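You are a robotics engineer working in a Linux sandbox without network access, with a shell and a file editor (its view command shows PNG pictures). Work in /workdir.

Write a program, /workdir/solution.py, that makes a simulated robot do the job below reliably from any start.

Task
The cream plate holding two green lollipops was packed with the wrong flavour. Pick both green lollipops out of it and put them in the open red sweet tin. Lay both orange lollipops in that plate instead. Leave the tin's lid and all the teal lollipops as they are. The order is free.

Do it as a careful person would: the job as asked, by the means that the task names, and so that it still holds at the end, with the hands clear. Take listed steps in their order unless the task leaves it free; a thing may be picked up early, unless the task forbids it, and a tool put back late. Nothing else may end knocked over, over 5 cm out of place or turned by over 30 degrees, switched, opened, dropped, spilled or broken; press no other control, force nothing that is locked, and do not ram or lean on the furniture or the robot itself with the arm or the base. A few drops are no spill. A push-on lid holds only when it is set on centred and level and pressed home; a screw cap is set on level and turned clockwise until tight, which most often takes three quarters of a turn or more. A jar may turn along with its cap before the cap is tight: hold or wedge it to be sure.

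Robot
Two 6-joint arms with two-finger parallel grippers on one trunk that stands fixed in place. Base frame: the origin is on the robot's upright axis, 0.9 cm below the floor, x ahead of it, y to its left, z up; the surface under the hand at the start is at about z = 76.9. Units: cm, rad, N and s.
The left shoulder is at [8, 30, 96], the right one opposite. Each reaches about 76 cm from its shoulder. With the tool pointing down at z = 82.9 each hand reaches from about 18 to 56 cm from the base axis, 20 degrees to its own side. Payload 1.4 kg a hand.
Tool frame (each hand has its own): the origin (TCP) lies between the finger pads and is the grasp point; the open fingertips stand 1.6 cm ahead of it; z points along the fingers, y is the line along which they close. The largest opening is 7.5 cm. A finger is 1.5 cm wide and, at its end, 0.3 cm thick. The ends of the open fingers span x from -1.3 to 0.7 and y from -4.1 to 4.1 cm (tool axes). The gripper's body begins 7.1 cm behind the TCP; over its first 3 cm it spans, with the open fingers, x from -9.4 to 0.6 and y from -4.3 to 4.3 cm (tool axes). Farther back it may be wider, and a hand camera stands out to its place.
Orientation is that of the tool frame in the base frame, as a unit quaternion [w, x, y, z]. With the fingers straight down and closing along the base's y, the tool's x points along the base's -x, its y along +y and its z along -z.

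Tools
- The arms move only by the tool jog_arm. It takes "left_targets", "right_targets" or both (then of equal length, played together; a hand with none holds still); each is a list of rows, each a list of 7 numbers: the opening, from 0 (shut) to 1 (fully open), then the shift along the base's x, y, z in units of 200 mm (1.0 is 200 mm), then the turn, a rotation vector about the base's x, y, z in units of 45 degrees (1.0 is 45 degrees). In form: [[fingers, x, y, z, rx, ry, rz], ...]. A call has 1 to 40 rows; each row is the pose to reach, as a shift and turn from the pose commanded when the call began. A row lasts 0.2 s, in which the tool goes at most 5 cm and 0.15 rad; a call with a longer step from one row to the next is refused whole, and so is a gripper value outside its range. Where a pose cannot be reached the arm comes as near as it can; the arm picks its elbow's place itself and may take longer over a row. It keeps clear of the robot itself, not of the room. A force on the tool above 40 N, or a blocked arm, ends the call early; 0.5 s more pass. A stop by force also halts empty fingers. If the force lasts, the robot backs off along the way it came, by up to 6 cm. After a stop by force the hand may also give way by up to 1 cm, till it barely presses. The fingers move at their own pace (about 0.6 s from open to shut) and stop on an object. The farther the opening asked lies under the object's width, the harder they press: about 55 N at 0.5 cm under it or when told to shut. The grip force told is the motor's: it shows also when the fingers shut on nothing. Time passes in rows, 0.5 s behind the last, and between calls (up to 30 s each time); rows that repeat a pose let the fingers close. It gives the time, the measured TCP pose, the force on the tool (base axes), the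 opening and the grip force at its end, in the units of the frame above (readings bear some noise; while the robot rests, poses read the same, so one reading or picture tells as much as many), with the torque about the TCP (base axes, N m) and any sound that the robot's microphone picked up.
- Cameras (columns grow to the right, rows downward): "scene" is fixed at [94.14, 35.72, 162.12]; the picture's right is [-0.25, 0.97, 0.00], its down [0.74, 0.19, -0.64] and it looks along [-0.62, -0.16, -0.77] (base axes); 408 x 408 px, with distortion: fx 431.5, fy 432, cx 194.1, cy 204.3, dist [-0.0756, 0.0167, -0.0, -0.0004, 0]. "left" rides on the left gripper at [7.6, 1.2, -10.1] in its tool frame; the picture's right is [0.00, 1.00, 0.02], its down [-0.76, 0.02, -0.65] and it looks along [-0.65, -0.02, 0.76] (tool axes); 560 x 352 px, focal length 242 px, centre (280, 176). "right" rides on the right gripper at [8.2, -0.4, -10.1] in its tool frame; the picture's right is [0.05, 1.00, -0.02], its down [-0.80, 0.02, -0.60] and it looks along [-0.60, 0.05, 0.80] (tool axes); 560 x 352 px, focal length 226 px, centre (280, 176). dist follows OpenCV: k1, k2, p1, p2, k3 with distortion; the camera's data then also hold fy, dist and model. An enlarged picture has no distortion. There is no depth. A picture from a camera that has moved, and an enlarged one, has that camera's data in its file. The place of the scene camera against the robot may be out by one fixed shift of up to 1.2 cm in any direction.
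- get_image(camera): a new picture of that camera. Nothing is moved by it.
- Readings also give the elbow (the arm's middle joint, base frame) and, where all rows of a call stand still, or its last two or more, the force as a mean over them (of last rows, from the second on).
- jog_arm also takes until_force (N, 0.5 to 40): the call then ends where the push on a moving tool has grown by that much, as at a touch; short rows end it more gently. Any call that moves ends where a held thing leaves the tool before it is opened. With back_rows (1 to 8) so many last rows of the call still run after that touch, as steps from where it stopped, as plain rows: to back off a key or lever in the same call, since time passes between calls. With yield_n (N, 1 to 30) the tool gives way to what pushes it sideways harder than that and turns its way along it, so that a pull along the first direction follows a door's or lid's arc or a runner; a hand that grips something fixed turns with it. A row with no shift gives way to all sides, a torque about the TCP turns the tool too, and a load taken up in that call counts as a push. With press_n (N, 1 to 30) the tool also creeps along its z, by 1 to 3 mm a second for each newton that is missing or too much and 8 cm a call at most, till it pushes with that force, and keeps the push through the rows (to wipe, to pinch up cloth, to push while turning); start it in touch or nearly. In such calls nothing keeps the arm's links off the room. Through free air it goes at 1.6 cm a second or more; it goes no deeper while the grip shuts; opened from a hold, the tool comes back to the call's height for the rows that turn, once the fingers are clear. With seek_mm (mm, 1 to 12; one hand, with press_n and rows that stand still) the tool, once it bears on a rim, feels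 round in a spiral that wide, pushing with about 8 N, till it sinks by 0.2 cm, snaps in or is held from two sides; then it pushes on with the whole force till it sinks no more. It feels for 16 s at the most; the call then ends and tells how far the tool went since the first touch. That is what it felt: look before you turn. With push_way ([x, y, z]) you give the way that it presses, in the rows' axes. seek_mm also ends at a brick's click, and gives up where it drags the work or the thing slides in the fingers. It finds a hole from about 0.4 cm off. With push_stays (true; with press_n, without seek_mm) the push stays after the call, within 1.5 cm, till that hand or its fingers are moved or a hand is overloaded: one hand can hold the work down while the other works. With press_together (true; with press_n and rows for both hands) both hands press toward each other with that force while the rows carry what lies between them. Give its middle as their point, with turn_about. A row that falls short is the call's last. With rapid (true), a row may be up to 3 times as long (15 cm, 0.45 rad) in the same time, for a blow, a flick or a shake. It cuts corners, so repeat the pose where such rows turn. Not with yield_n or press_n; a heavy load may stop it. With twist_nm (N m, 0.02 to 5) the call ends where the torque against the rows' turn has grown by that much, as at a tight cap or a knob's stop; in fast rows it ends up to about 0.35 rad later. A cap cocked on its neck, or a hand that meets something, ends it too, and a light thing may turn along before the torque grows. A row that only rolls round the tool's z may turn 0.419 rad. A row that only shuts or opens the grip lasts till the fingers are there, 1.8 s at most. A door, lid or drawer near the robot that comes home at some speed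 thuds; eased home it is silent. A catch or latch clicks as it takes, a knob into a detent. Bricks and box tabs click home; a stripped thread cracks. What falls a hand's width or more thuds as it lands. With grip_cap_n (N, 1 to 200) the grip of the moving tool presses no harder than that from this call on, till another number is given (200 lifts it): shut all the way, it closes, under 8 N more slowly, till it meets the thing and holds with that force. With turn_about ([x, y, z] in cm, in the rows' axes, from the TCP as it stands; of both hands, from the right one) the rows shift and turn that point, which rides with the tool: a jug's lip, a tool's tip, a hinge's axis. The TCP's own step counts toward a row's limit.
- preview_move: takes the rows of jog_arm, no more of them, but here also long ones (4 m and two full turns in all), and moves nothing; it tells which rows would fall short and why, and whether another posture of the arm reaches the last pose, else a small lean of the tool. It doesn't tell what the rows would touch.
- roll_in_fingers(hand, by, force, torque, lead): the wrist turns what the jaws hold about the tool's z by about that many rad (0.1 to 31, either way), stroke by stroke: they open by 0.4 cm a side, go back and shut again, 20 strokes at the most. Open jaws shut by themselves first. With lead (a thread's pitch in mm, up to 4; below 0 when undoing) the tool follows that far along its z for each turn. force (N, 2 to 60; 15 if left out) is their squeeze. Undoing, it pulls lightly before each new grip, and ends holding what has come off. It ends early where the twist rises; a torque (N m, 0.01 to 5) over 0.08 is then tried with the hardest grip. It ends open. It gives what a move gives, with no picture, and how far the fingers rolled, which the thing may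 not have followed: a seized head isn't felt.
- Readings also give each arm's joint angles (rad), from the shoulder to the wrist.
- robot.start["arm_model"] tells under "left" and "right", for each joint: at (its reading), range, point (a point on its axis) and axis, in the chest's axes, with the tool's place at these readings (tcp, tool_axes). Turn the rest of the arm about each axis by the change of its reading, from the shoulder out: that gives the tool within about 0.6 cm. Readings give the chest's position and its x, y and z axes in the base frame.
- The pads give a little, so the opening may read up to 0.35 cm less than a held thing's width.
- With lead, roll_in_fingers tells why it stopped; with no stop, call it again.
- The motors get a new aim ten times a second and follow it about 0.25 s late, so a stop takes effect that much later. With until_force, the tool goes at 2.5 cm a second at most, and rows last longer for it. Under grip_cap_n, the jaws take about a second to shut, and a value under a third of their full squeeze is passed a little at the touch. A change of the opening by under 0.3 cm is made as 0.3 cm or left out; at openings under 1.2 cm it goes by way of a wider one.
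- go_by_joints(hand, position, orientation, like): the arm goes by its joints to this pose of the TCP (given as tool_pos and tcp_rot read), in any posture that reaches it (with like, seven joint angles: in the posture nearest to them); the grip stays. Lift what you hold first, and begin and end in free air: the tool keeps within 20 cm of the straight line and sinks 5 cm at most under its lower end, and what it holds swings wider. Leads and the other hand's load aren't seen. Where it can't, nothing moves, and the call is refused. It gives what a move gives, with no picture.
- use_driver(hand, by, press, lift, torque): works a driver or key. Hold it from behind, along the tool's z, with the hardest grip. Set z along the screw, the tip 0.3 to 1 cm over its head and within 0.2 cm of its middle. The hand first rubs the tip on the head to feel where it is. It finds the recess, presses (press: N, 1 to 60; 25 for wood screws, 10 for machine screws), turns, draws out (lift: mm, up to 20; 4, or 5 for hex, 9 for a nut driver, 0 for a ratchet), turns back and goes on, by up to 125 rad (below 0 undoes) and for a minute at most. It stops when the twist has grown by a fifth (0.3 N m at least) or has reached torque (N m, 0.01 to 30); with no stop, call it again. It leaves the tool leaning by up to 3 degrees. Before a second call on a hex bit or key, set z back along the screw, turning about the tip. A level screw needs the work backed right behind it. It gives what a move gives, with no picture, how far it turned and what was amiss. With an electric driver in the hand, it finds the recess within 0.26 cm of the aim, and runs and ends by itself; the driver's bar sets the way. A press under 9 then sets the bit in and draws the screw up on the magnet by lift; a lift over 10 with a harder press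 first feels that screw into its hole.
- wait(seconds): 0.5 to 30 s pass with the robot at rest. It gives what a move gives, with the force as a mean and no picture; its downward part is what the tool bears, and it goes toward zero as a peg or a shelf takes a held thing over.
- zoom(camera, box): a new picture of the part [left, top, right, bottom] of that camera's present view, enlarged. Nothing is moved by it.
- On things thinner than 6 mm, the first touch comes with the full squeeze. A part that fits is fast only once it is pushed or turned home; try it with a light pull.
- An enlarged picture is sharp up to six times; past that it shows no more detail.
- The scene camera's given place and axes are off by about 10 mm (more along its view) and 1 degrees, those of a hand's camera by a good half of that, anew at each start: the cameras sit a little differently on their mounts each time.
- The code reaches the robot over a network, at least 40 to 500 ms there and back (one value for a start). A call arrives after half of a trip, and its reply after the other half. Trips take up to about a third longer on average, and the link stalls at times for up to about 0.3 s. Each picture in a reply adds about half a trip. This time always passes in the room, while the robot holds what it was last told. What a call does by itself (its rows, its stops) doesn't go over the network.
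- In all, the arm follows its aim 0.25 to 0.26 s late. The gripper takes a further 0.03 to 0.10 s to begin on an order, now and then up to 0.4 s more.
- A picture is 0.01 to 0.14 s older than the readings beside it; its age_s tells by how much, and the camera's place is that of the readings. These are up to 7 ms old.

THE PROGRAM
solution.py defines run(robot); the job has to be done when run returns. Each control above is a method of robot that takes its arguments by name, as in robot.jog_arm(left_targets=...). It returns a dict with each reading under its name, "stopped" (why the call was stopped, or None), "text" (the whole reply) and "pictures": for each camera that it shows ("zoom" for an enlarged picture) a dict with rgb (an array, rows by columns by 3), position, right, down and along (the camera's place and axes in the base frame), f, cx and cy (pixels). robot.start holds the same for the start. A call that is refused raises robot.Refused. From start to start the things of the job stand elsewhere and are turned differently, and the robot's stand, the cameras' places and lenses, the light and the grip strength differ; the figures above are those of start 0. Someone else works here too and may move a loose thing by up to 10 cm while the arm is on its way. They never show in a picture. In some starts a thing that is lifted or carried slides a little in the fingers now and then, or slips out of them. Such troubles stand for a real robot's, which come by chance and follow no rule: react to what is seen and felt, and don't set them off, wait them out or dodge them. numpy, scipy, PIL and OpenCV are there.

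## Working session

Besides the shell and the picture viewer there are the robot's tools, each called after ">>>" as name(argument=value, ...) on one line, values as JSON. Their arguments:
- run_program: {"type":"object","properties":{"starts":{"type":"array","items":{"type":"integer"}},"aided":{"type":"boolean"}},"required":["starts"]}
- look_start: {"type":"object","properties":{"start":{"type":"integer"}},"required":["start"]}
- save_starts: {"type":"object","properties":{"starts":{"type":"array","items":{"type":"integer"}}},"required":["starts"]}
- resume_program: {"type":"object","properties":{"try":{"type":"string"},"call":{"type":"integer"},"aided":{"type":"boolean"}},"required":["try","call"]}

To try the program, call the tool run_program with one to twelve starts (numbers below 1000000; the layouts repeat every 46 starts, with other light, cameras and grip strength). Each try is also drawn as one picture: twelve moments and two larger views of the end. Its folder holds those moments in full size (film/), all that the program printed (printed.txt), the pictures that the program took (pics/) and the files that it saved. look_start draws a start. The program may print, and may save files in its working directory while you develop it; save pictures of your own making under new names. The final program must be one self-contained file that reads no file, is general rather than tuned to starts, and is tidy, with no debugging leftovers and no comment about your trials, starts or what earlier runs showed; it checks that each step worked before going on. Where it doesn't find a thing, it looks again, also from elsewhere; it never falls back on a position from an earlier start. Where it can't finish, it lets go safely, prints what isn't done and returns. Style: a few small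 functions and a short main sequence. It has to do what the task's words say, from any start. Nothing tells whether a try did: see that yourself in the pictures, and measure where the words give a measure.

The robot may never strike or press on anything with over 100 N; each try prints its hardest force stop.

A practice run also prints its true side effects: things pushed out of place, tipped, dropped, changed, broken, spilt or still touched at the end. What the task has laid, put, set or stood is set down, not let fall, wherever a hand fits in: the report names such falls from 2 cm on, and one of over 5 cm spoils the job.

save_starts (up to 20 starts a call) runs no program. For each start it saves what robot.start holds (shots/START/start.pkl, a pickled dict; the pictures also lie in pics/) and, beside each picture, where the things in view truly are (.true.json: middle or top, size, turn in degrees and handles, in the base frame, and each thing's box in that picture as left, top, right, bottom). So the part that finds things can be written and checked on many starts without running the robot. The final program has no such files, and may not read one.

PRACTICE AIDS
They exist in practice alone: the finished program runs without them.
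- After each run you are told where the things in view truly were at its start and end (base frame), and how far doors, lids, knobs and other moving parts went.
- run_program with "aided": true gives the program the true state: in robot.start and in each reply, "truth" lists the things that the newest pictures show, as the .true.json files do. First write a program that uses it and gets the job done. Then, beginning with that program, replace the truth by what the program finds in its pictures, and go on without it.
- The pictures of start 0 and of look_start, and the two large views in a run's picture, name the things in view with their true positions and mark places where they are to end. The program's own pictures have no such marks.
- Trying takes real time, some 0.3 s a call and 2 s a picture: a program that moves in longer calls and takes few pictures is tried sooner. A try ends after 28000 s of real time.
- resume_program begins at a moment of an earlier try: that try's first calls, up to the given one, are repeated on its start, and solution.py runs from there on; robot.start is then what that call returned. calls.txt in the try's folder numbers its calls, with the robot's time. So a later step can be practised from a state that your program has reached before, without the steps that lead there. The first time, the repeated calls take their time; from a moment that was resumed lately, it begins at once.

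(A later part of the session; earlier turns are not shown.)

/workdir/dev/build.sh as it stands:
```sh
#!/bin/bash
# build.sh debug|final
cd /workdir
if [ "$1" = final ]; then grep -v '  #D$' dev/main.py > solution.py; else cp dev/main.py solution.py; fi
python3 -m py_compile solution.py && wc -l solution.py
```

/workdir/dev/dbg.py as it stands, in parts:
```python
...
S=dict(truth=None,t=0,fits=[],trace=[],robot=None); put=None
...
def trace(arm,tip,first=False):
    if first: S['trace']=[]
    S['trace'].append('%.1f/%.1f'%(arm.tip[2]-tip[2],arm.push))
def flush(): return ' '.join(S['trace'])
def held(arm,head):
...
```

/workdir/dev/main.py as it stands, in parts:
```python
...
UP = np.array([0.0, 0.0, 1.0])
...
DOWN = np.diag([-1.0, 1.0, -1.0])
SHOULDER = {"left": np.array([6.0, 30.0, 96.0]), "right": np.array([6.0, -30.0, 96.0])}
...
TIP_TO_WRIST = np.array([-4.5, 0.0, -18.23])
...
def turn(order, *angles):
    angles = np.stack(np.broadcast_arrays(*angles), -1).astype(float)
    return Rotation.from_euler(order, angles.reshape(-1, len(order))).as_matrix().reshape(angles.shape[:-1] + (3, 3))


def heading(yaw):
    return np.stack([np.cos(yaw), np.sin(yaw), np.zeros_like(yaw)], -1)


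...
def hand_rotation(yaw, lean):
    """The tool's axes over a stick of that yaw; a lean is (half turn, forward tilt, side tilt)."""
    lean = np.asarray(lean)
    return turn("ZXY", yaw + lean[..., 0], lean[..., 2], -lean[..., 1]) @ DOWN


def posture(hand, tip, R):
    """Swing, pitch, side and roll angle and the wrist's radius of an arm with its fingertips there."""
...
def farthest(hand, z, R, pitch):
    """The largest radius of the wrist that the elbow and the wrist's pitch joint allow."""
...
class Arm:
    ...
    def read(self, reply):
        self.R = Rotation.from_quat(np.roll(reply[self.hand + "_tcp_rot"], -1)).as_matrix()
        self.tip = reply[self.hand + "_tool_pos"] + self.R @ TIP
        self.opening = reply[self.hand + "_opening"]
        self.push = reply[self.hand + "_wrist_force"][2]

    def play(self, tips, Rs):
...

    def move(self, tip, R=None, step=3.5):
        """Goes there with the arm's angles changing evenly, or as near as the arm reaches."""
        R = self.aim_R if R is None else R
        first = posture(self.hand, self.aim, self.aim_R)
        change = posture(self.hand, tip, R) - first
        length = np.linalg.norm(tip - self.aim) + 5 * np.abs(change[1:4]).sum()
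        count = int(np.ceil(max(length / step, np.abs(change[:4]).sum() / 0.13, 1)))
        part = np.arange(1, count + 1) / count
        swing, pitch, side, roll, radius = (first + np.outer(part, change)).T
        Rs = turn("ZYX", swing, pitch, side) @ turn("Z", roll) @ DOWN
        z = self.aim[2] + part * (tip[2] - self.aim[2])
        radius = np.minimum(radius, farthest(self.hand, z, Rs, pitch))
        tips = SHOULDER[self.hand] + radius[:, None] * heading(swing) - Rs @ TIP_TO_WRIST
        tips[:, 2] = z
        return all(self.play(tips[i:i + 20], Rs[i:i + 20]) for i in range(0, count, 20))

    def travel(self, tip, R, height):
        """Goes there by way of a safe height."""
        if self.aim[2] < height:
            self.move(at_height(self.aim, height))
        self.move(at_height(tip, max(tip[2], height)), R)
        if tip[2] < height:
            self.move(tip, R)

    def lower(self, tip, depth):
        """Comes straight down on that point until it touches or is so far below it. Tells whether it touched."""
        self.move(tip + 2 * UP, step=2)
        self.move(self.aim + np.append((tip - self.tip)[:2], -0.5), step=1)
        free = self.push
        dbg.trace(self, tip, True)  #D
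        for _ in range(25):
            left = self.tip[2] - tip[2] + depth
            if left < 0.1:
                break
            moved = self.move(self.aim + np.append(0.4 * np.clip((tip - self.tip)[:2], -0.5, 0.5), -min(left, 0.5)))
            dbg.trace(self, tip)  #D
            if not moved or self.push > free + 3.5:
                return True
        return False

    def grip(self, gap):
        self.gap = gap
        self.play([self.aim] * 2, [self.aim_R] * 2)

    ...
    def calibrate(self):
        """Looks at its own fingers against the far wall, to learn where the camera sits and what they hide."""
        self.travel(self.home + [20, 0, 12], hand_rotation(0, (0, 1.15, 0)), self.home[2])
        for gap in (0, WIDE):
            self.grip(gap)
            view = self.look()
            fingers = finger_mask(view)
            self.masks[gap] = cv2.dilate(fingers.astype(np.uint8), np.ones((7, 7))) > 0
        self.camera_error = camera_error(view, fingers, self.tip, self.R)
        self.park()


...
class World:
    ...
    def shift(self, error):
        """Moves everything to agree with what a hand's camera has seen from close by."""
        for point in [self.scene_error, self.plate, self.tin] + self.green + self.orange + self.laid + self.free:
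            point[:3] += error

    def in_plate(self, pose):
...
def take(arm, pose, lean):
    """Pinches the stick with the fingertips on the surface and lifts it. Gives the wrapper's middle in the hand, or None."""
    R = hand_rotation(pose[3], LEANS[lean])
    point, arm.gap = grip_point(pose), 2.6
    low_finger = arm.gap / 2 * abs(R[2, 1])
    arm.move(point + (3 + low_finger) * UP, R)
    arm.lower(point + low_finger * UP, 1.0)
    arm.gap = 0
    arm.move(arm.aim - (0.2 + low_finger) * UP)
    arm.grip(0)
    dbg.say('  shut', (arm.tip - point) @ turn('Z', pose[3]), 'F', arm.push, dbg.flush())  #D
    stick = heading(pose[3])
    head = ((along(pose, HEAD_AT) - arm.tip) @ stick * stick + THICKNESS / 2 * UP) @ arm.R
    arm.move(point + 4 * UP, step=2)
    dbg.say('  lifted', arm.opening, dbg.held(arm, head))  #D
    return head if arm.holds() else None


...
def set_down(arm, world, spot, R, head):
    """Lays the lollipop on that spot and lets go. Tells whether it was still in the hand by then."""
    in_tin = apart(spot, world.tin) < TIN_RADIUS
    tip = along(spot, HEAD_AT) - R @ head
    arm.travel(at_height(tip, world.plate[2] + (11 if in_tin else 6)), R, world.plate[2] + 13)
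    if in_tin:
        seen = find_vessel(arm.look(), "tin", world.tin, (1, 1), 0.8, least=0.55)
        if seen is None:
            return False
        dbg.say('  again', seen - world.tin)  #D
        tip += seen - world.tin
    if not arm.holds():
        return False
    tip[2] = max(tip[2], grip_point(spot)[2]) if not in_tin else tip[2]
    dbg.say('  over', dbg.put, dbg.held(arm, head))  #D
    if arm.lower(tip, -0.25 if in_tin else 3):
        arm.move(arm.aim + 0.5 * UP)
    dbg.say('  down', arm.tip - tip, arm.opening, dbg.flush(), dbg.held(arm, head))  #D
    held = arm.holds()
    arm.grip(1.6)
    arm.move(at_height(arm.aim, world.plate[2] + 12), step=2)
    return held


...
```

```bash
cd /workdir; python3 - <<'E'
s=open('dev/main.py').read()
a=s.index('    def move(self, tip, R=None, step=3.5):'); b=s.index('    def travel(self')
s=s[:a]+'''    def move(self, tip, R=None, step=3.5):
        """Goes there with the arm's angles changing evenly, or as near as the arm reaches."""
        first = posture(self.hand, self.aim, self.aim_R)
        last = posture(self.hand, tip, self.aim_R if R is None else R)
        swing, pitch, side, roll, radius = np.linspace(first, last, 400).T
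        Rs = turn("ZYX", swing, pitch, side) @ turn("Z", roll) @ DOWN
        z = np.linspace(self.aim[2], tip[2], len(Rs))
        beyond = np.maximum(0, radius - farthest(self.hand, z, Rs, pitch))
        radius -= beyond - np.linspace(beyond[0], 0, len(Rs))
        tips = SHOULDER[self.hand] + radius[:, None] * heading(swing) - Rs @ TIP_TO_WRIST
        tips[:, 2] = z
        effort = np.cumsum(np.maximum(np.linalg.norm(np.diff(tips, axis=0), axis=1) / step,
                                      np.abs(last - first)[:4].sum() / len(Rs) / 0.13) + 1e-6)
        rows = 1 + np.searchsorted(effort, np.linspace(0, effort[-1], int(effort[-1]) + 2)[1:])
        return all(self.play(tips[rows[i:i + 20]], Rs[rows[i:i + 20]]) for i in range(0, len(rows), 20))

'''+s[b:]
a=s.index('    def lower(self, tip, depth):'); b=s.index('    def grip(self')
s=s[:a]+'''    def lower(self, tip, depth):
        """Steps down on that point until it touches or is so far below it. Tells whether it touched."""
        pushes = []
        dbg.trace(self, tip, True)  #D
        for _ in range(30):
            error = tip - self.tip
            drop = min(depth - error[2], 0.5 if error[2] > -2 else 1.0)
            if drop < 0.1:
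                break
            moved = self.move(self.aim + np.append(0.7 * np.clip(error[:2], -0.7, 0.7), -max(drop, 0.25)))
            dbg.trace(self, tip)  #D
            if not moved or (len(pushes) > 1 and self.push > np.median(pushes) + 3):
                return True
            pushes.append(self.push)
        return False

'''+s[b:]
s=s.replace("hand_rotation(0, (0, 1.15, 0)), self.home[2])","hand_rotation(0, (0, 1.15, 0)), self.home[2] - 7)")
s=s.replace('''        for point in [self.scene_error, self.plate, self.tin] + self.green + self.orange + self.laid + self.free:
            point[:3] += error
''','''        self.scene_error[:2] += error[:2]
        for point in [self.plate, self.tin] + self.green + self.orange + self.laid + self.free:
            point[:3] += error
''')
s=s.replace("-0.25 if in_tin else 3)","-0.25 if in_tin else 6)")
s=s.replace("    arm.move(point + (3 + low_finger) * UP, R)\n","    arm.move(point + (3.5 + low_finger) * UP, R)\n")
open('dev/main.py','w').write(s)
s=open('dev/dbg.py').read()
s=s.replace("""S['trace'].append('%.1f/%.1f'%(arm.tip[2]-tip[2],arm.push))""","""S['trace'].append('%.1f/%.1f/%.1f'%(arm.tip[2]-tip[2],np.hypot(*(arm.tip-tip)[:2]),arm.push))""")
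s=s.replace("def flush(): return ' '.join(S['trace'])","def flush(): return ' '.join(S['trace'][-7:])")
open('dev/dbg.py','w').write(s)
E
sed -i 's/dbg.put = .*/dbg.put = "yaw %.0f lean %s cost %.1f" % (np.degrees(spots[spot, 3]), np.degrees(LEANS[lean]), costs.min())  #D/' dev/main.py; dev/build.sh debug
```

```text
754 solution.py
```

>>> run_program(starts=[14,30,34,6], aided=true)

```text
start 14: the program ran to its end; ended at 246 s after 195 calls; force stops 0; side effects: none; picture: runs/011_start14/film.png
truly, at the start (base frame, cm): lollipop middle [50.2, -13.1, 77.5], turned -173.0 degrees; tin top [50.9, 11.3, 76.9], turned -93.0 degrees; lollipop middle [49.5, -7.9, 77.5], turned -172.0 degrees; lollipop middle [42.9, -27.8, 76.9], turned 74.0 degrees; plate middle [51.4, -10.3, 78.2], turned 98.0 degrees; lollipop middle [56.9, -30.8, 76.9], turned -147.0 degrees; sweet tin middle [50.9, 11.3, 80.5], turned -93.0 degrees; lollipop middle [51.1, 12.6, 80.5], turned 137.0 degrees; lollipop middle [51.1, 9.8, 79.7], turned -138.0 degrees; lollipop middle [50.7, 12.0, 78.9], turned 157.0 degrees; lollipop middle [50.7, 10.4, 78.1], turned -158.0 degrees; lid middle [74.3, 24.2, 78.7], turned -150.0 degrees
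truly, at the end (base frame, cm): lollipop middle [51.3, 11.6, 82.1], turned -173.0 degrees; lollipop middle [51.6, 10.7, 81.3], turned -171.0 degrees; lollipop middle [49.3, -10.0, 77.4], turned 103.0 degrees; plate middle [51.7, -10.6, 78.2], turned 98.0 degrees; lollipop middle [51.9, -7.2, 77.9], turned 150.0 degrees; sweet tin middle [50.9, 11.3, 80.5], turned -93.0 degrees; lollipop middle [51.5, 12.5, 80.5], turned 137.0 degrees; lollipop middle [51.3, 9.8, 79.7], turned -138.0 degrees; lollipop middle [50.9, 12.0, 78.9], turned 157.0 degrees; lollipop middle [50.8, 10.4, 78.1], turned -158.0 degrees
Done.
t 243.6

start 30: the program ran to its end; ended at 388 s after 285 calls; force stops 0; side effects: none; picture: runs/011_start30/film.png
truly, at the start (base frame, cm): lollipop middle [63.1, 1.4, 76.9], turned -27.0 degrees; lollipop middle [61.1, -3.4, 76.9], turned -22.0 degrees; lollipop middle [51.9, -19.8, 76.2], turned 59.0 degrees; plate middle [60.7, -0.4, 77.5], turned -112.0 degrees; lollipop middle [69.1, -23.6, 76.2], turned -16.0 degrees; sweet tin middle [60.3, 23.9, 79.8], turned -93.0 degrees
truly, at the end (base frame, cm): lollipop middle [61.1, 23.9, 80.6], turned -176.0 degrees; lollipop middle [60.6, 23.8, 81.4], turned -176.0 degrees; lollipop middle [51.9, -19.8, 76.2], turned 59.0 degrees; plate middle [62.1, 0.6, 77.5], turned -117.0 degrees; lollipop middle [65.5, -4.6, 77.9], turned -22.0 degrees; sweet tin middle [60.3, 23.9, 79.8], turned -93.0 degrees; lollipop middle [61.0, 25.3, 79.8], turned 139.0 degrees; lollipop middle [60.9, 22.5, 79.0], turned -136.0 degrees; lollipop middle [60.3, 24.6, 78.2], turned 158.0 degrees; lollipop middle [60.2, 23.1, 77.4], turned -157.0 degrees; lollipop middle [60.0, 23.9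, 76.6], turned 177.0 degrees; lollipop gift pack middle [36.4, -69.4, 89.8], turned -50.0 degrees
Not done: not both orange lollipops are in the plate.
t 358.3

start 34: the program ran to its end; ended at 374 s after 288 calls; force stops 0; side effects: none; picture: runs/011_start34/film.png
truly, at the start (base frame, cm): lollipop middle [54.0, 23.6, 77.5], turned 11.0 degrees; tin top [40.2, 38.6, 76.9], turned -85.0 degrees; lollipop middle [55.1, 18.5, 77.5], turned 12.0 degrees; lollipop middle [37.1, -11.2, 76.9], turned 99.0 degrees; plate middle [53.1, 20.8, 78.2], turned -79.0 degrees; lollipop middle [49.7, -16.6, 76.9], turned 94.0 degrees; lollipop gift pack middle [41.4, -51.3, 82.5], turned -3.0 degrees; lollipop gift pack middle [41.5, -52.0, 90.5], turned 2.0 degrees; lollipop gift pack middle [41.5, -51.7, 86.5], turned -173.0 degrees; lollipop gift pack middle [41.4, -51.2, 78.5], turned -173.0 degrees; lollipop middle [40.2, 39.9, 80.5], turned 145.0 degrees; sweet tin middle [40.2, 38.6, 80.5], turned -85.0 degrees; lollipop middle [40.6, 37.2, 79.7], turned -130.0 degrees; lollipop middle [39.9, 39.3, 78.9], turned 165.0 degrees; lollipop middle [40.1, 37.7, 78.1], turned -150.0 degrees; lollipop middle [39.9, 38.6, 77.3], turned -175.0 degrees
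truly, at the end (base frame, cm): lollipop middle [40.2, 38.5, 82.0], turned -170.0 degrees; tin top [40.2, 38.6, 76.9], turned -85.0 degrees; lollipop middle [40.3, 38.2, 81.2], turned -171.0 degrees; lollipop middle [51.3, 22.5, 77.5], turned 68.0 degrees; plate middle [53.6, 20.6, 78.2], turned -79.0 degrees; lollipop middle [56.6, 20.9, 77.4], turned 79.0 degrees; lollipop middle [40.3, 39.9, 80.4], turned 145.0 degrees; sweet tin middle [40.2, 38.6, 80.5], turned -85.0 degrees; lollipop middle [40.6, 37.2, 79.6], turned -130.0 degrees; lollipop middle [39.9, 39.3, 78.8], turned 165.0 degrees; lollipop gift pack middle [41.5, -52.0, 90.5], turned 2.0 degrees; lollipop middle [40.1, 37.7, 78.0], turned -150.0 degrees; lollipop middle [39.9, 38.6, 77.2], turned -175.0 degrees; lollipop gift pack middle [41.5, -51.7, 86.5], turned -173.0 degrees; lollipop gift pack middle [41.4, -51.3, 82.5], turned -3.0 degrees; lollipop gift pack middle [41.4, -51.2, 78.5], turned -173.0 degrees
Done.
t 373.9

start 6: the program ran to its end; ended at 432 s after 373 calls; force stops 0; side effects: none; picture: runs/011_start6/film.png
truly, at the start (base frame, cm): lollipop middle [47.7, -7.4, 76.2], turned 0.0 degrees; tin top [44.6, 12.7, 75.6], turned -86.0 degrees; lollipop middle [47.6, -12.6, 76.2], turned 1.0 degrees; lollipop middle [42.8, -38.1, 75.6], turned -111.0 degrees; plate middle [46.1, -10.0, 76.9], turned -90.0 degrees; lollipop middle [50.9, -31.1, 75.6], turned -84.0 degrees; lollipop middle [44.6, 14.0, 79.2], turned 144.0 degrees; sweet tin middle [44.6, 12.7, 79.2], turned -86.0 degrees; lollipop middle [44.9, 11.3, 78.4], turned -131.0 degrees; lollipop middle [44.3, 13.4, 77.6], turned 164.0 degrees; lollipop middle [44.5, 11.8, 76.8], turned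 -151.0 degrees; lollipop middle [44.2, 12.7, 76.0], turned -176.0 degrees; lollipop gift pack middle [38.2, -66.0, 89.2], turned -24.0 degrees; lid middle [63.1, 16.5, 77.4], turned -28.0 degrees; lollipop gift pack middle [38.6, -65.7, 85.2], turned 161.0 degrees; lollipop gift pack middle [38.9, -65.3, 81.2], turned -29.0 degrees
truly, at the end (base frame, cm): lollipop middle [48.8, -7.7, 76.3], turned -23.0 degrees; tin top [44.6, 12.7, 75.6], turned -86.0 degrees; lollipop middle [45.1, 14.2, 80.0], turned 156.0 degrees; lollipop middle [42.8, -38.1, 75.6], turned -111.0 degrees; plate middle [46.8, -10.7, 76.9], turned -95.0 degrees; lollipop middle [50.9, -31.1, 75.6], turned -84.0 degrees; lollipop middle [44.6, 14.0, 79.2], turned 144.0 degrees; sweet tin middle [44.6, 12.7, 79.2], turned -86.0 degrees; lollipop middle [44.9, 11.3, 78.4], turned -131.0 degrees; lollipop middle [44.3, 13.4, 77.6], turned 164.0 degrees; lollipop middle [44.5, 11.9, 76.8], turned -151.0 degrees; lollipop middle [44.2, 12.7, 76.0], turned -176.0 degrees; lollipop gift pack middle [38.2, -66.0, 89.2], turned -24.0 degrees; lollipop gift pack middle [38.6, -65.7, 85.2], turned 161.0 degrees; lollipop gift pack middle [38.9, -65.3, 81.2], turned -29.0 degrees; lid middle [63.1, 16.5, 77.4], turned -28.0 degrees
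Not done: not both green lollipops are in the tin; not both orange lollipops are in the plate.
t 430.0
```

```bash
cd /workdir; cut -c1-230 runs/011_start6/log.txt; echo; tail -n +38 runs/011_start30/log.txt | cut -c1-230
```

```text
    6 camera error [-5.44  0.38  4.66]
   15 camera error [ 0.5   0.33 -0.37]
   19 WORLD scene plate [ 47.14 -11.97  75.67] tin [45.26 10.29 75.45] 190 g [(48.2, -9.6, 76.5, 1), (48.3, -14.7, 76.4, 1)] o [(52.3, -32.4, 76.4, 277), (44.4, -39.5, 76.4, 250)] laid [] free 10
   19 plan green [48.19 -9.62 76.46  0.02] ('right', 15, 'tin') [  0.  10. -10.] cost 3.8
   26   seen far [ 0.14 -1.71 -0.04] [ 3. -4. -2.]
   28   seen close [-0.22 -0.43 -0.07] [-0. -4. -2.]
   39   shut [ 0.27  0.38 -0.08] F 6.1 2.3/0.2/2.2 1.3/0.1/1.7 0.7/0.1/0.8 0.3/0.1/1.1 -0.0/0.1/2.9 -0.1/0.1/3.9 -0.1/0.1/6.8
   40   lifted 0.18 | true-head [-0.44 -0.33 -0.51] yaw 0.0 tilt 3
   48 STOPPED ['right hand out of reach, approached as far as the arm can: row 5 (row 5: joint 6 at its end (1 is at the shoulder); short by 0.8 cm and 0.122 rad)']
   48   aim tin [-0.8   7.06  0.65]
   51   again [ 0.13 -0.09  0.24]
   51   over yaw 160 lean [  0.   0. -20.] cost 3.8 | true-head [ 0.75 -2.55 -2.15] yaw 154.0 tilt 10 in tin [ 2.13  0.46 11.  ]
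   59   down [0.16 0.09 1.53] 0.18 5.2/0.4/0.6 4.9/0.1/-0.5 3.5/0.1/0.4 3.1/0.2/0.8 2.1/0.0/0.2 1.5/0.2/0.8 1.5/0.2/4.6 | true-head [ 0.69 -2.55 -2.03] yaw 154.0 tilt 11 in tin [2.73 0.36 5.4 ]
   70 WORLD scene plate [46.66 -7.12 75.57] tin [44.65 15.62 75.47] 190 g [(47.9, -5.5, 76.4, 354)] o [(51.6, -27.2, 76.3, 277), (43.6, -34.2, 76.3, 250)] laid [] free 9
   70 plan green [47.91 -5.48 76.38 -0.11] ('left', 26, 'tin') [  0.  18. -10.] cost 3.3
   77   seen far [ 0.18 -2.95  0.05] [ 5. -2.  2.]
   77 plan green [48.09 -8.43 76.43 -0.02] ('right', 15, 'tin') [  0.  10. -10.] cost 2.8
   86   seen far [ 0.43  1.07 -0.14] [-3. -3. -1.]
   86 plan green [48.52 -7.36 76.29 -0.07] ('right', 26, 'tin') [  0.  18. -10.] cost 3.5
   90   seen far [0.04 0.17 0.1 ] [ 1. -3.  1.]
   92   seen close [-0.12 -0.54 -0.07] [-1. -4. -0.]
  103   shut [0.28 0.45 0.23] F 5.6 2.0/0.1/2.2 1.5/0.1/0.4 0.9/0.1/2.1 0.5/0.1/1.2 0.3/0.1/2.9 0.2/0.1/4.7 0.2/0.1/8.2
  104   lifted 0.18 | true-head [-0.65 -0.41 -0.57] yaw -7.0 tilt 9
  112 STOPPED ['right hand out of reach, approached as far as the arm can: row 7 (row 7: joint 6 at its end (1 is at the shoulder); short by 0.6 cm and 0.087 rad)']
  114 STOPPED ['right hand out of reach, approached as far as the arm can: row 1 (row 1: joint 6 at its end (1 is at the shoulder); short by 2.1 cm and 0.035 rad)']
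  124   over yaw 160 lean [  0.  10. -20.] cost 3.0 | true-head [-0.64 -0.25 -0.53] yaw -8.0 tilt 9
  133   down [0.03 0.03 0.23] 0.18 2.2/0.1/1.6 1.5/0.1/2.1 1.1/0.1/2.0 0.7/0.2/2.9 0.3/0.1/2.7 0.3/0.1/4.2 0.2/0.1/6.1 | true-head [-0.55 -0.34 -0.32] yaw -8.0 tilt 10
  136 MISS 1
  142 WORLD scene plate [47.4  -8.9  75.65] tin [45.31 13.92 75.48] 190 g [(48.6, -7.1, 76.5, 347)] o [(52.3, -28.8, 76.3, 277), (44.4, -35.8, 76.4, 250)] laid [] free 7
  142 plan green [48.62 -7.05 76.48 -0.22] ('right', 26, 'tin') [  0.  18. -10.] cost 3.7
  148   seen far [-0.22 -0.23 -0.26] [ 3. -3.  1.]
  150   seen close [-0.22 -0.43  0.  ] [-1. -2.  0.]
  161   shut [0.31 0.55 0.31] F 5.7 2.4/0.2/2.5 1.5/0.1/1.9 0.9/0.1/2.2 0.5/0.1/2.3 0.3/0.1/2.0 0.3/0.1/4.6 0.3/0.1/7.9
  162   lifted 0.18 | true-head [-0.23 -0.5  -0.5 ] yaw -14.0 tilt 8
  171 STOPPED ['right hand out of reach, approached as far as the arm can: row 9 (row 9: joint 6 at its end (1 is at the shoulder); short by 0.6 cm and 0.087 rad)']
  172 STOPPED ['right hand out of reach, approached as far as the arm can: row 1 (row 1: joint 6 at its end (1 is at the shoulder); short by 1.9 cm and 0.035 rad)']
  173 STOPPED ['right hand out of reach, approached as far as the arm can: row 2 (row 2: joint 6 at its end (1 is at the shoulder); short by 0.9 cm and 0.035 rad)']
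  174 STOPPED ['right hand out of reach, approached as far as the arm can: row 1 (row 1: joint 6 at its end (1 is at the shoulder); short by 0.9 cm and 0.017 rad)']
  183   over yaw 160 lean [  0.  10. -20.] cost 2.8 | true-head [-0.4  -0.3  -0.44] yaw -14.0 tilt 9
  191   down [-0.04  0.01  0.32] 0.18 2.5/0.1/0.6 1.9/0.2/2.0 1.2/0.0/0.9 0.9/0.1/0.5 0.5/0.0/1.5 0.3/0.0/2.9 0.3/0.0/5.0 | true-head [-0.31 -0.31 -0.35] yaw -14.0 tilt 10
  194 MISS 2
  200 WORLD scene plate [47.25 -9.14 75.65] tin [45.09 13.68 75.46] 190 g [(48.4, -7.1, 76.5, 342)] o [(52.1, -29.0, 76.4, 277), (44.2, -36.1, 76.4, 250)] laid [] free 7
  200 plan green [48.36 -7.13 76.53  5.97] ('right', 26, 'tin') [  0.  18. -10.] cost 3.6
  206   seen far [-0.02  0.01 -0.25] [ 3. -3.  4.]
  208   seen close [-0.18 -0.45 -0.03] [-1. -2.  3.]
  217   shut [0.2  0.15 0.26] F 4.7 3.6/0.4/0.1 2.5/0.2/0.8 2.0/0.3/1.3 0.9/0.1/0.3 0.5/0.1/1.4 0.3/0.0/3.0 0.2/0.1/4.5
  218   lifted 0.18 | true-head [ 0.04 -0.52 -0.48] yaw -20.0 tilt 6
  227 STOPPED ['right hand out of reach, approached as far as the arm can: row 10 (row 10: joint 6 at its end (1 is at the shoulder); short by 0.7 cm and 0.087 rad)']
  228 STOPPED ['right hand out of reach, approached as far as the arm can: row 1 (row 1: joint 6 at its end (1 is at the shoulder); short by 1.9 cm and 0.035 rad)']
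  230 STOPPED ['right hand out of reach, approached as far as the arm can: row 2 (row 2: joint 6 at its end (1 is at the shoulder); short by 0.9 cm and 0.035 rad)']
  240   over yaw 160 lean [  0.  10. -20.] cost 2.8 | true-head [-0.13 -0.28 -0.39] yaw -20.0 tilt 7
  249   down [-0.06 -0.05  0.23] 0.18 1.8/0.1/1.1 1.3/0.1/1.9 0.8/0.1/1.7 0.3/0.1/3.2 0.2/0.1/4.1 0.2/0.1/4.2 0.2/0.1/6.1 | true-head [-0.03 -0.42 -0.32] yaw -20.0 tilt 7
  252 MISS 3
  257 WORLD scene plate [47.3  -9.14 75.62] tin [45.05 13.71 75.46] 190 g [(48.5, -7.0, 76.5, 339)] o [(52.0, -29.1, 76.3, 277), (44.1, -36.1, 76.3, 250)] laid [] free 7
  257 plan green [48.45 -6.97 76.46 -0.36] ('right', 26, 'tin') [  0.  18. -10.] cost 3.7
  264   seen far [ 0.14 -0.02 -0.28] [ 2. -3.  5.]
  266   seen close [-0.21 -0.4   0.05] [ 0. -2.  5.]
  276   shut [0.27 0.45 0.26] F 6.0 2.7/0.2/1.5 1.7/0.1/1.2 1.1/0.1/1.2 0.8/0.1/1.6 0.3/0.0/1.9 0.3/0.1/4.5 0.2/0.0/4.9
  277   lifted 0.18 | true-head [ 0.05 -0.33 -0.27] yaw -23.0 tilt 10
  286 STOPPED ['right hand out of reach, approached as far as the arm can: row 10 (row 10: joint 6 at its end (1 is at the shoulder); short by 0.7 cm and 0.087 rad)']
  287 STOPPED ['right hand out of reach, approached as far as the arm can: row 1 (row 1: joint 6 at its end (1 is at the shoulder); short by 2.1 cm and 0.035 rad)']
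  288 STOPPED ['right hand out of reach, approached as far as the arm can: row 2 (row 2: joint 6 at its end (1 is at the shoulder); short by 0.9 cm and 0.035 rad)']
  289 STOPPED ['right hand out of reach, approached as far as the arm can: row 1 (row 1: joint 6 at its end (1 is at the shoulder); short by 1.2 cm and 0.035 rad)']
  298   over yaw 160 lean [  0.  10. -20.] cost 2.9 | true-head [-0.16 -0.35 -0.38] yaw -22.0 tilt 10
  306   down [0.21 0.1  0.31] 0.18 3.2/0.5/1.5 1.3/0.2/-0.9 1.2/0.1/0.6 0.9/0.0/1.2 0.4/0.1/-0.2 0.3/0.2/2.3 0.3/0.2/5.2 | true-head [-0.02 -0.33 -0.25] yaw -23.0 tilt 10
  310 MISS 4
  315 WORLD scene plate [47.46 -9.15 75.63] tin [45.19 13.69 75.46] 190 g [(48.8, -6.8, 76.4, 335)] o [(52.2, -29.1, 76.3, 277), (44.3, -36.1, 76.4, 250)] laid [] free 7
  315 plan green [48.77 -6.81 76.44  5.85] ('right', 16, 'tin') [ 0. 10.  0.] cost 4.0
  322   seen far [ 0.17 -0.08 -0.17] [ 2. -3.  5.]
  324   seen close [-0.29 -0.39 -0.05] [ 1. -3.  6.]
  333   shut [0.22 0.43 0.05] F 5.3 2.9/0.2/0.6 2.0/0.1/1.4 1.2/0.1/1.8 0.7/0.1/2.6 0.1/0.1/0.7 0.1/0.0/3.1 0.0/0.0/5.7
  334   lifted 0.18 | true-head [-0.01 -0.44 -0.01] yaw -26.0 tilt 12
  342 STOPPED ['right hand out of reach, approached as far as the arm can: row 9 (row 9: joint 6 at its end (1 is at the shoulder); short by 0.8 cm and 0.105 rad)']
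  344 STOPPED ['right hand out of reach, approached as far as the arm can: row 1 (row 1: joint 6 at its end (1 is at the shoulder); short by 2.0 cm and 0.035 rad)']
  345 STOPPED ['right hand out of reach, approached as far as the arm can: row 2 (row 2: joint 6 at its end (1 is at the shoulder); short by 2.0 cm and 0.07 rad)']
  346 STOPPED ['right hand out of reach, approached as far as the arm can: row 1 (row 1: joint 6 at its end (1 is at the shoulder); short by 1.0 cm and 0.035 rad)']
  355   over yaw 160 lean [  0.  10. -20.] cost 3.8 | true-head [-0.18 -0.23  0.07] yaw -25.0 tilt 13
  364   down [0.19 0.08 0.08] 0.18 1.9/0.1/2.3 1.5/0.1/2.0 0.9/0.1/1.5 0.5/0.1/1.3 0.1/0.1/2.3 0.0/0.2/4.1 0.0/0.2/5.7 | true-head [-0.06 -0.33  0.17] yaw -26.0 tilt 14
  367 MISS 5
  372 WORLD scene plate [47.78 -9.18 75.76] tin [45.36 13.6  75.47] 190 g [(49.3, -6.7, 76.6, 336)] o [(52.5, -29.0, 76.5, 277), (44.5, -36.1, 76.4, 250)] laid [] free 7
  372 plan green [49.32 -6.66 76.58  5.87] ('right', 16, 'tin') [ 0. 10.  0.] cost 4.1
  379   seen far [-0.16  0.03 -0.14] [ 3. -2.  8.]
  381   seen close [-0.08 -0.5  -0.12] [-0. -3.  8.]
  390   shut [ 0.24  0.22 -0.06] F 3.5 2.9/0.4/1.2 1.3/0.2/-0.4 1.1/0.1/1.5 0.7/0.1/2.9 0.3/0.0/1.6 0.2/0.0/2.2 0.2/0.1/5.3
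  392   lifted 0.19 | true-head [-0.15 -0.41 -0.11] yaw -25.0 tilt 13
  400 STOPPED ['right hand out of reach, approached as far as the arm can: row 9 (row 9: joint 6 at its end (1 is at the shoulder); short by 0.7 cm and 0.087 rad)']
  402 STOPPED ['right hand out of reach, approached as far as the arm can: row 1 (row 1: joint 6 at its end (1 is at the shoulder); short by 2.1 cm and 0.035 rad)']
  403 STOPPED ['right hand out of reach, approached as far as the arm can: row 2 (row 2: joint 6 at its end (1 is at the shoulder); short by 0.9 cm and 0.035 rad)']
  404 STOPPED ['right hand out of reach, approached as far as the arm can: row 1 (row 1: joint 6 at its end (1 is at the shoulder); short by 0.8 cm and 0.035 rad)']
  413   over yaw 160 lean [  0.  10. -20.] cost 3.8 | true-head [-0.46 -0.16 -0.1 ] yaw -24.0 tilt 14
  422   down [ 0.05 -0.   -0.05] 0.19 2.5/0.0/1.2 1.8/0.2/0.6 1.1/0.1/0.2 0.7/0.1/0.7 0.2/0.0/1.8 -0.1/0.0/2.5 -0.1/0.1/3.9 | true-head [-0.25 -0.18  0.18] yaw -25.0 tilt 14
  425 MISS 6
  430 WORLD scene plate [47.66 -9.04 75.8 ] tin [45.24 13.63 75.48] 190 g [(49.5, -6.4, 76.7, 337)] o [(52.3, -29.0, 76.5, 277), (44.4, -36.0, 76.5, 250)] laid [] free 7

  267   shut [-0.23 -0.02 -0.07] F 7.8 2.2/0.5/2.1 1.2/0.2/1.6 0.7/0.1/1.0 0.2/0.1/2.6 -0.0/0.0/3.9 -0.0/0.1/4.7 -0.1/0.0/6.9
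  269   lifted 0.14 | true-head [ 0.24  0.46 -0.43] yaw 122.0 tilt 5
  274   aim tin [-0.19 -1.62 -0.62]
  277   again [-0.11  0.27  0.14]
  277   over yaw 180 lean [180.  18.   0.] cost 0.1 | true-head [ 0.26  0.34 -0.09] yaw -176.0 tilt 5 in tin [ 2.34 -0.15 10.5 ]
  288   down [ 0.18 -0.01  0.24] 0.14 2.7/0.2/1.0 1.7/0.0/1.3 1.4/0.1/1.6 0.7/0.1/1.1 0.5/0.0/1.2 0.5/0.1/0.6 0.2/0.2/3.3 | true-head [0.26 0.19 0.03] yaw -176.0 tilt 5 in tin [ 2.44 -0.05  5.5 ]
  297 WORLD scene plate [61.58 -0.08 75.75] tin [60.6  23.4  75.83] 180 g [] o [(69.4, -23.4, 76.5, 342), (52.5, -19.5, 76.6, 59)] laid [] free 21
  297 plan orange [ 69.45 -23.41  76.55  -0.31] ('right', 72, 'plate') [ 0. 40. 10.] cost 7.3
  304   seen far [ 0.94 -0.06  1.71] [-3. -6.  1.]
  304 plan orange [ 70.39 -23.48  78.26  -0.36] ('right', 73, 'plate') [ 0. 40. 20.] cost 8.5
  309   seen far [ 0.17 -0.2   0.08] [-0. -6.  1.]
  312   seen close [-0.15  0.18 -0.5 ] [ 0. -6.  1.]
  324   shut [0.6  0.1  0.82] F 3.8 2.5/0.1/1.3 2.4/0.2/1.1 1.4/0.1/0.6 0.9/0.0/1.0 0.8/0.1/1.4 0.7/0.1/4.0 0.7/0.1/7.2
  325   lifted 0.14 | true-head [-1.29 -0.48 -2.71] yaw -18.0 tilt 5
  334   aim plate [17.75  0.96 -2.4 ]
  341   over yaw 0 lean [ 0. 40. 20.] cost 100.7 | true-head [-1.3  -0.88 -2.87] yaw 3.0 tilt 6
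  348   down [-12.44  -3.27   5.92] 0.14 7.0/14.2/1.2 6.6/14.0/3.6 6.2/13.7/3.7 5.8/13.5/6.3 5.8/13.3/6.7 5.9/12.9/10.1 | true-head [-1.04 -1.29 -2.45] yaw 4.0 tilt 2
  358 WORLD scene plate [80.    1.36 75.75] tin [78.46 24.23 75.87] 180 g [] o [(70.2, -18.5, 76.6, 58)] laid [(82.2, -4.0, 76.4, 337)] free 56
  358 plan orange [ 70.21 -18.48  76.58   1.02] ('right', 46, 'plate') [  0.  30. -30.] cost 106.7
  358 MISS 1
  358 WORLD scene plate [79.97  1.36 75.75] tin [78.45 24.22 75.88] 180 g [] o [(70.2, -18.5, 76.6, 59)] laid [(82.3, -4.1, 76.4, 337)] free 56
  358 plan orange [ 70.21 -18.48  76.59   1.02] ('right', 46, 'plate') [  0.  30. -30.] cost 106.7
  358 MISS 2
  358 WORLD scene plate [79.98  1.37 75.75] tin [78.44 24.23 75.86] 180 g [] o [(70.2, -18.5, 76.6, 59)] laid [(82.4, -4.0, 76.5, 337)] free 56
  358 plan orange [ 70.2  -18.49  76.58   1.02] ('right', 46, 'plate') [  0.  30. -30.] cost 106.7
  358 MISS 3
  358 WORLD scene plate [79.98  1.36 75.74] tin [78.44 24.23 75.87] 180 g [] o [(70.2, -18.5, 76.6, 58)] laid [(82.3, -4.0, 76.5, 337)] free 56
  358 plan orange [ 70.2  -18.48  76.58   1.02] ('right', 46, 'plate') [  0.  30. -30.] cost 106.7
  358 MISS 4
  358 WORLD scene plate [80.01  1.37 75.76] tin [78.37 24.36 75.85] 180 g [] o [(70.2, -18.5, 76.6, 59)] laid [(82.4, -4.0, 76.6, 337)] free 56
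  358 plan orange [ 70.21 -18.49  76.58   1.02] ('right', 46, 'plate') [  0.  30. -30.] cost 106.7
  358 MISS 5
  358 WORLD scene plate [79.95  1.36 75.72] tin [78.43 24.23 75.86] 180 g [] o [(70.2, -18.5, 76.6, 59)] laid [(82.3, -4.0, 76.4, 337)] free 56
  358 plan orange [ 70.19 -18.49  76.57   1.02] ('right', 46, 'plate') [  0.  30. -30.] cost 106.7
  358 MISS 6
  358 WORLD scene plate [79.98  1.37 75.75] tin [78.43 24.24 75.85] 180 g [] o [(70.2, -18.5, 76.6, 58)] laid [(82.3, -4.0, 76.5, 337)] free 56
```

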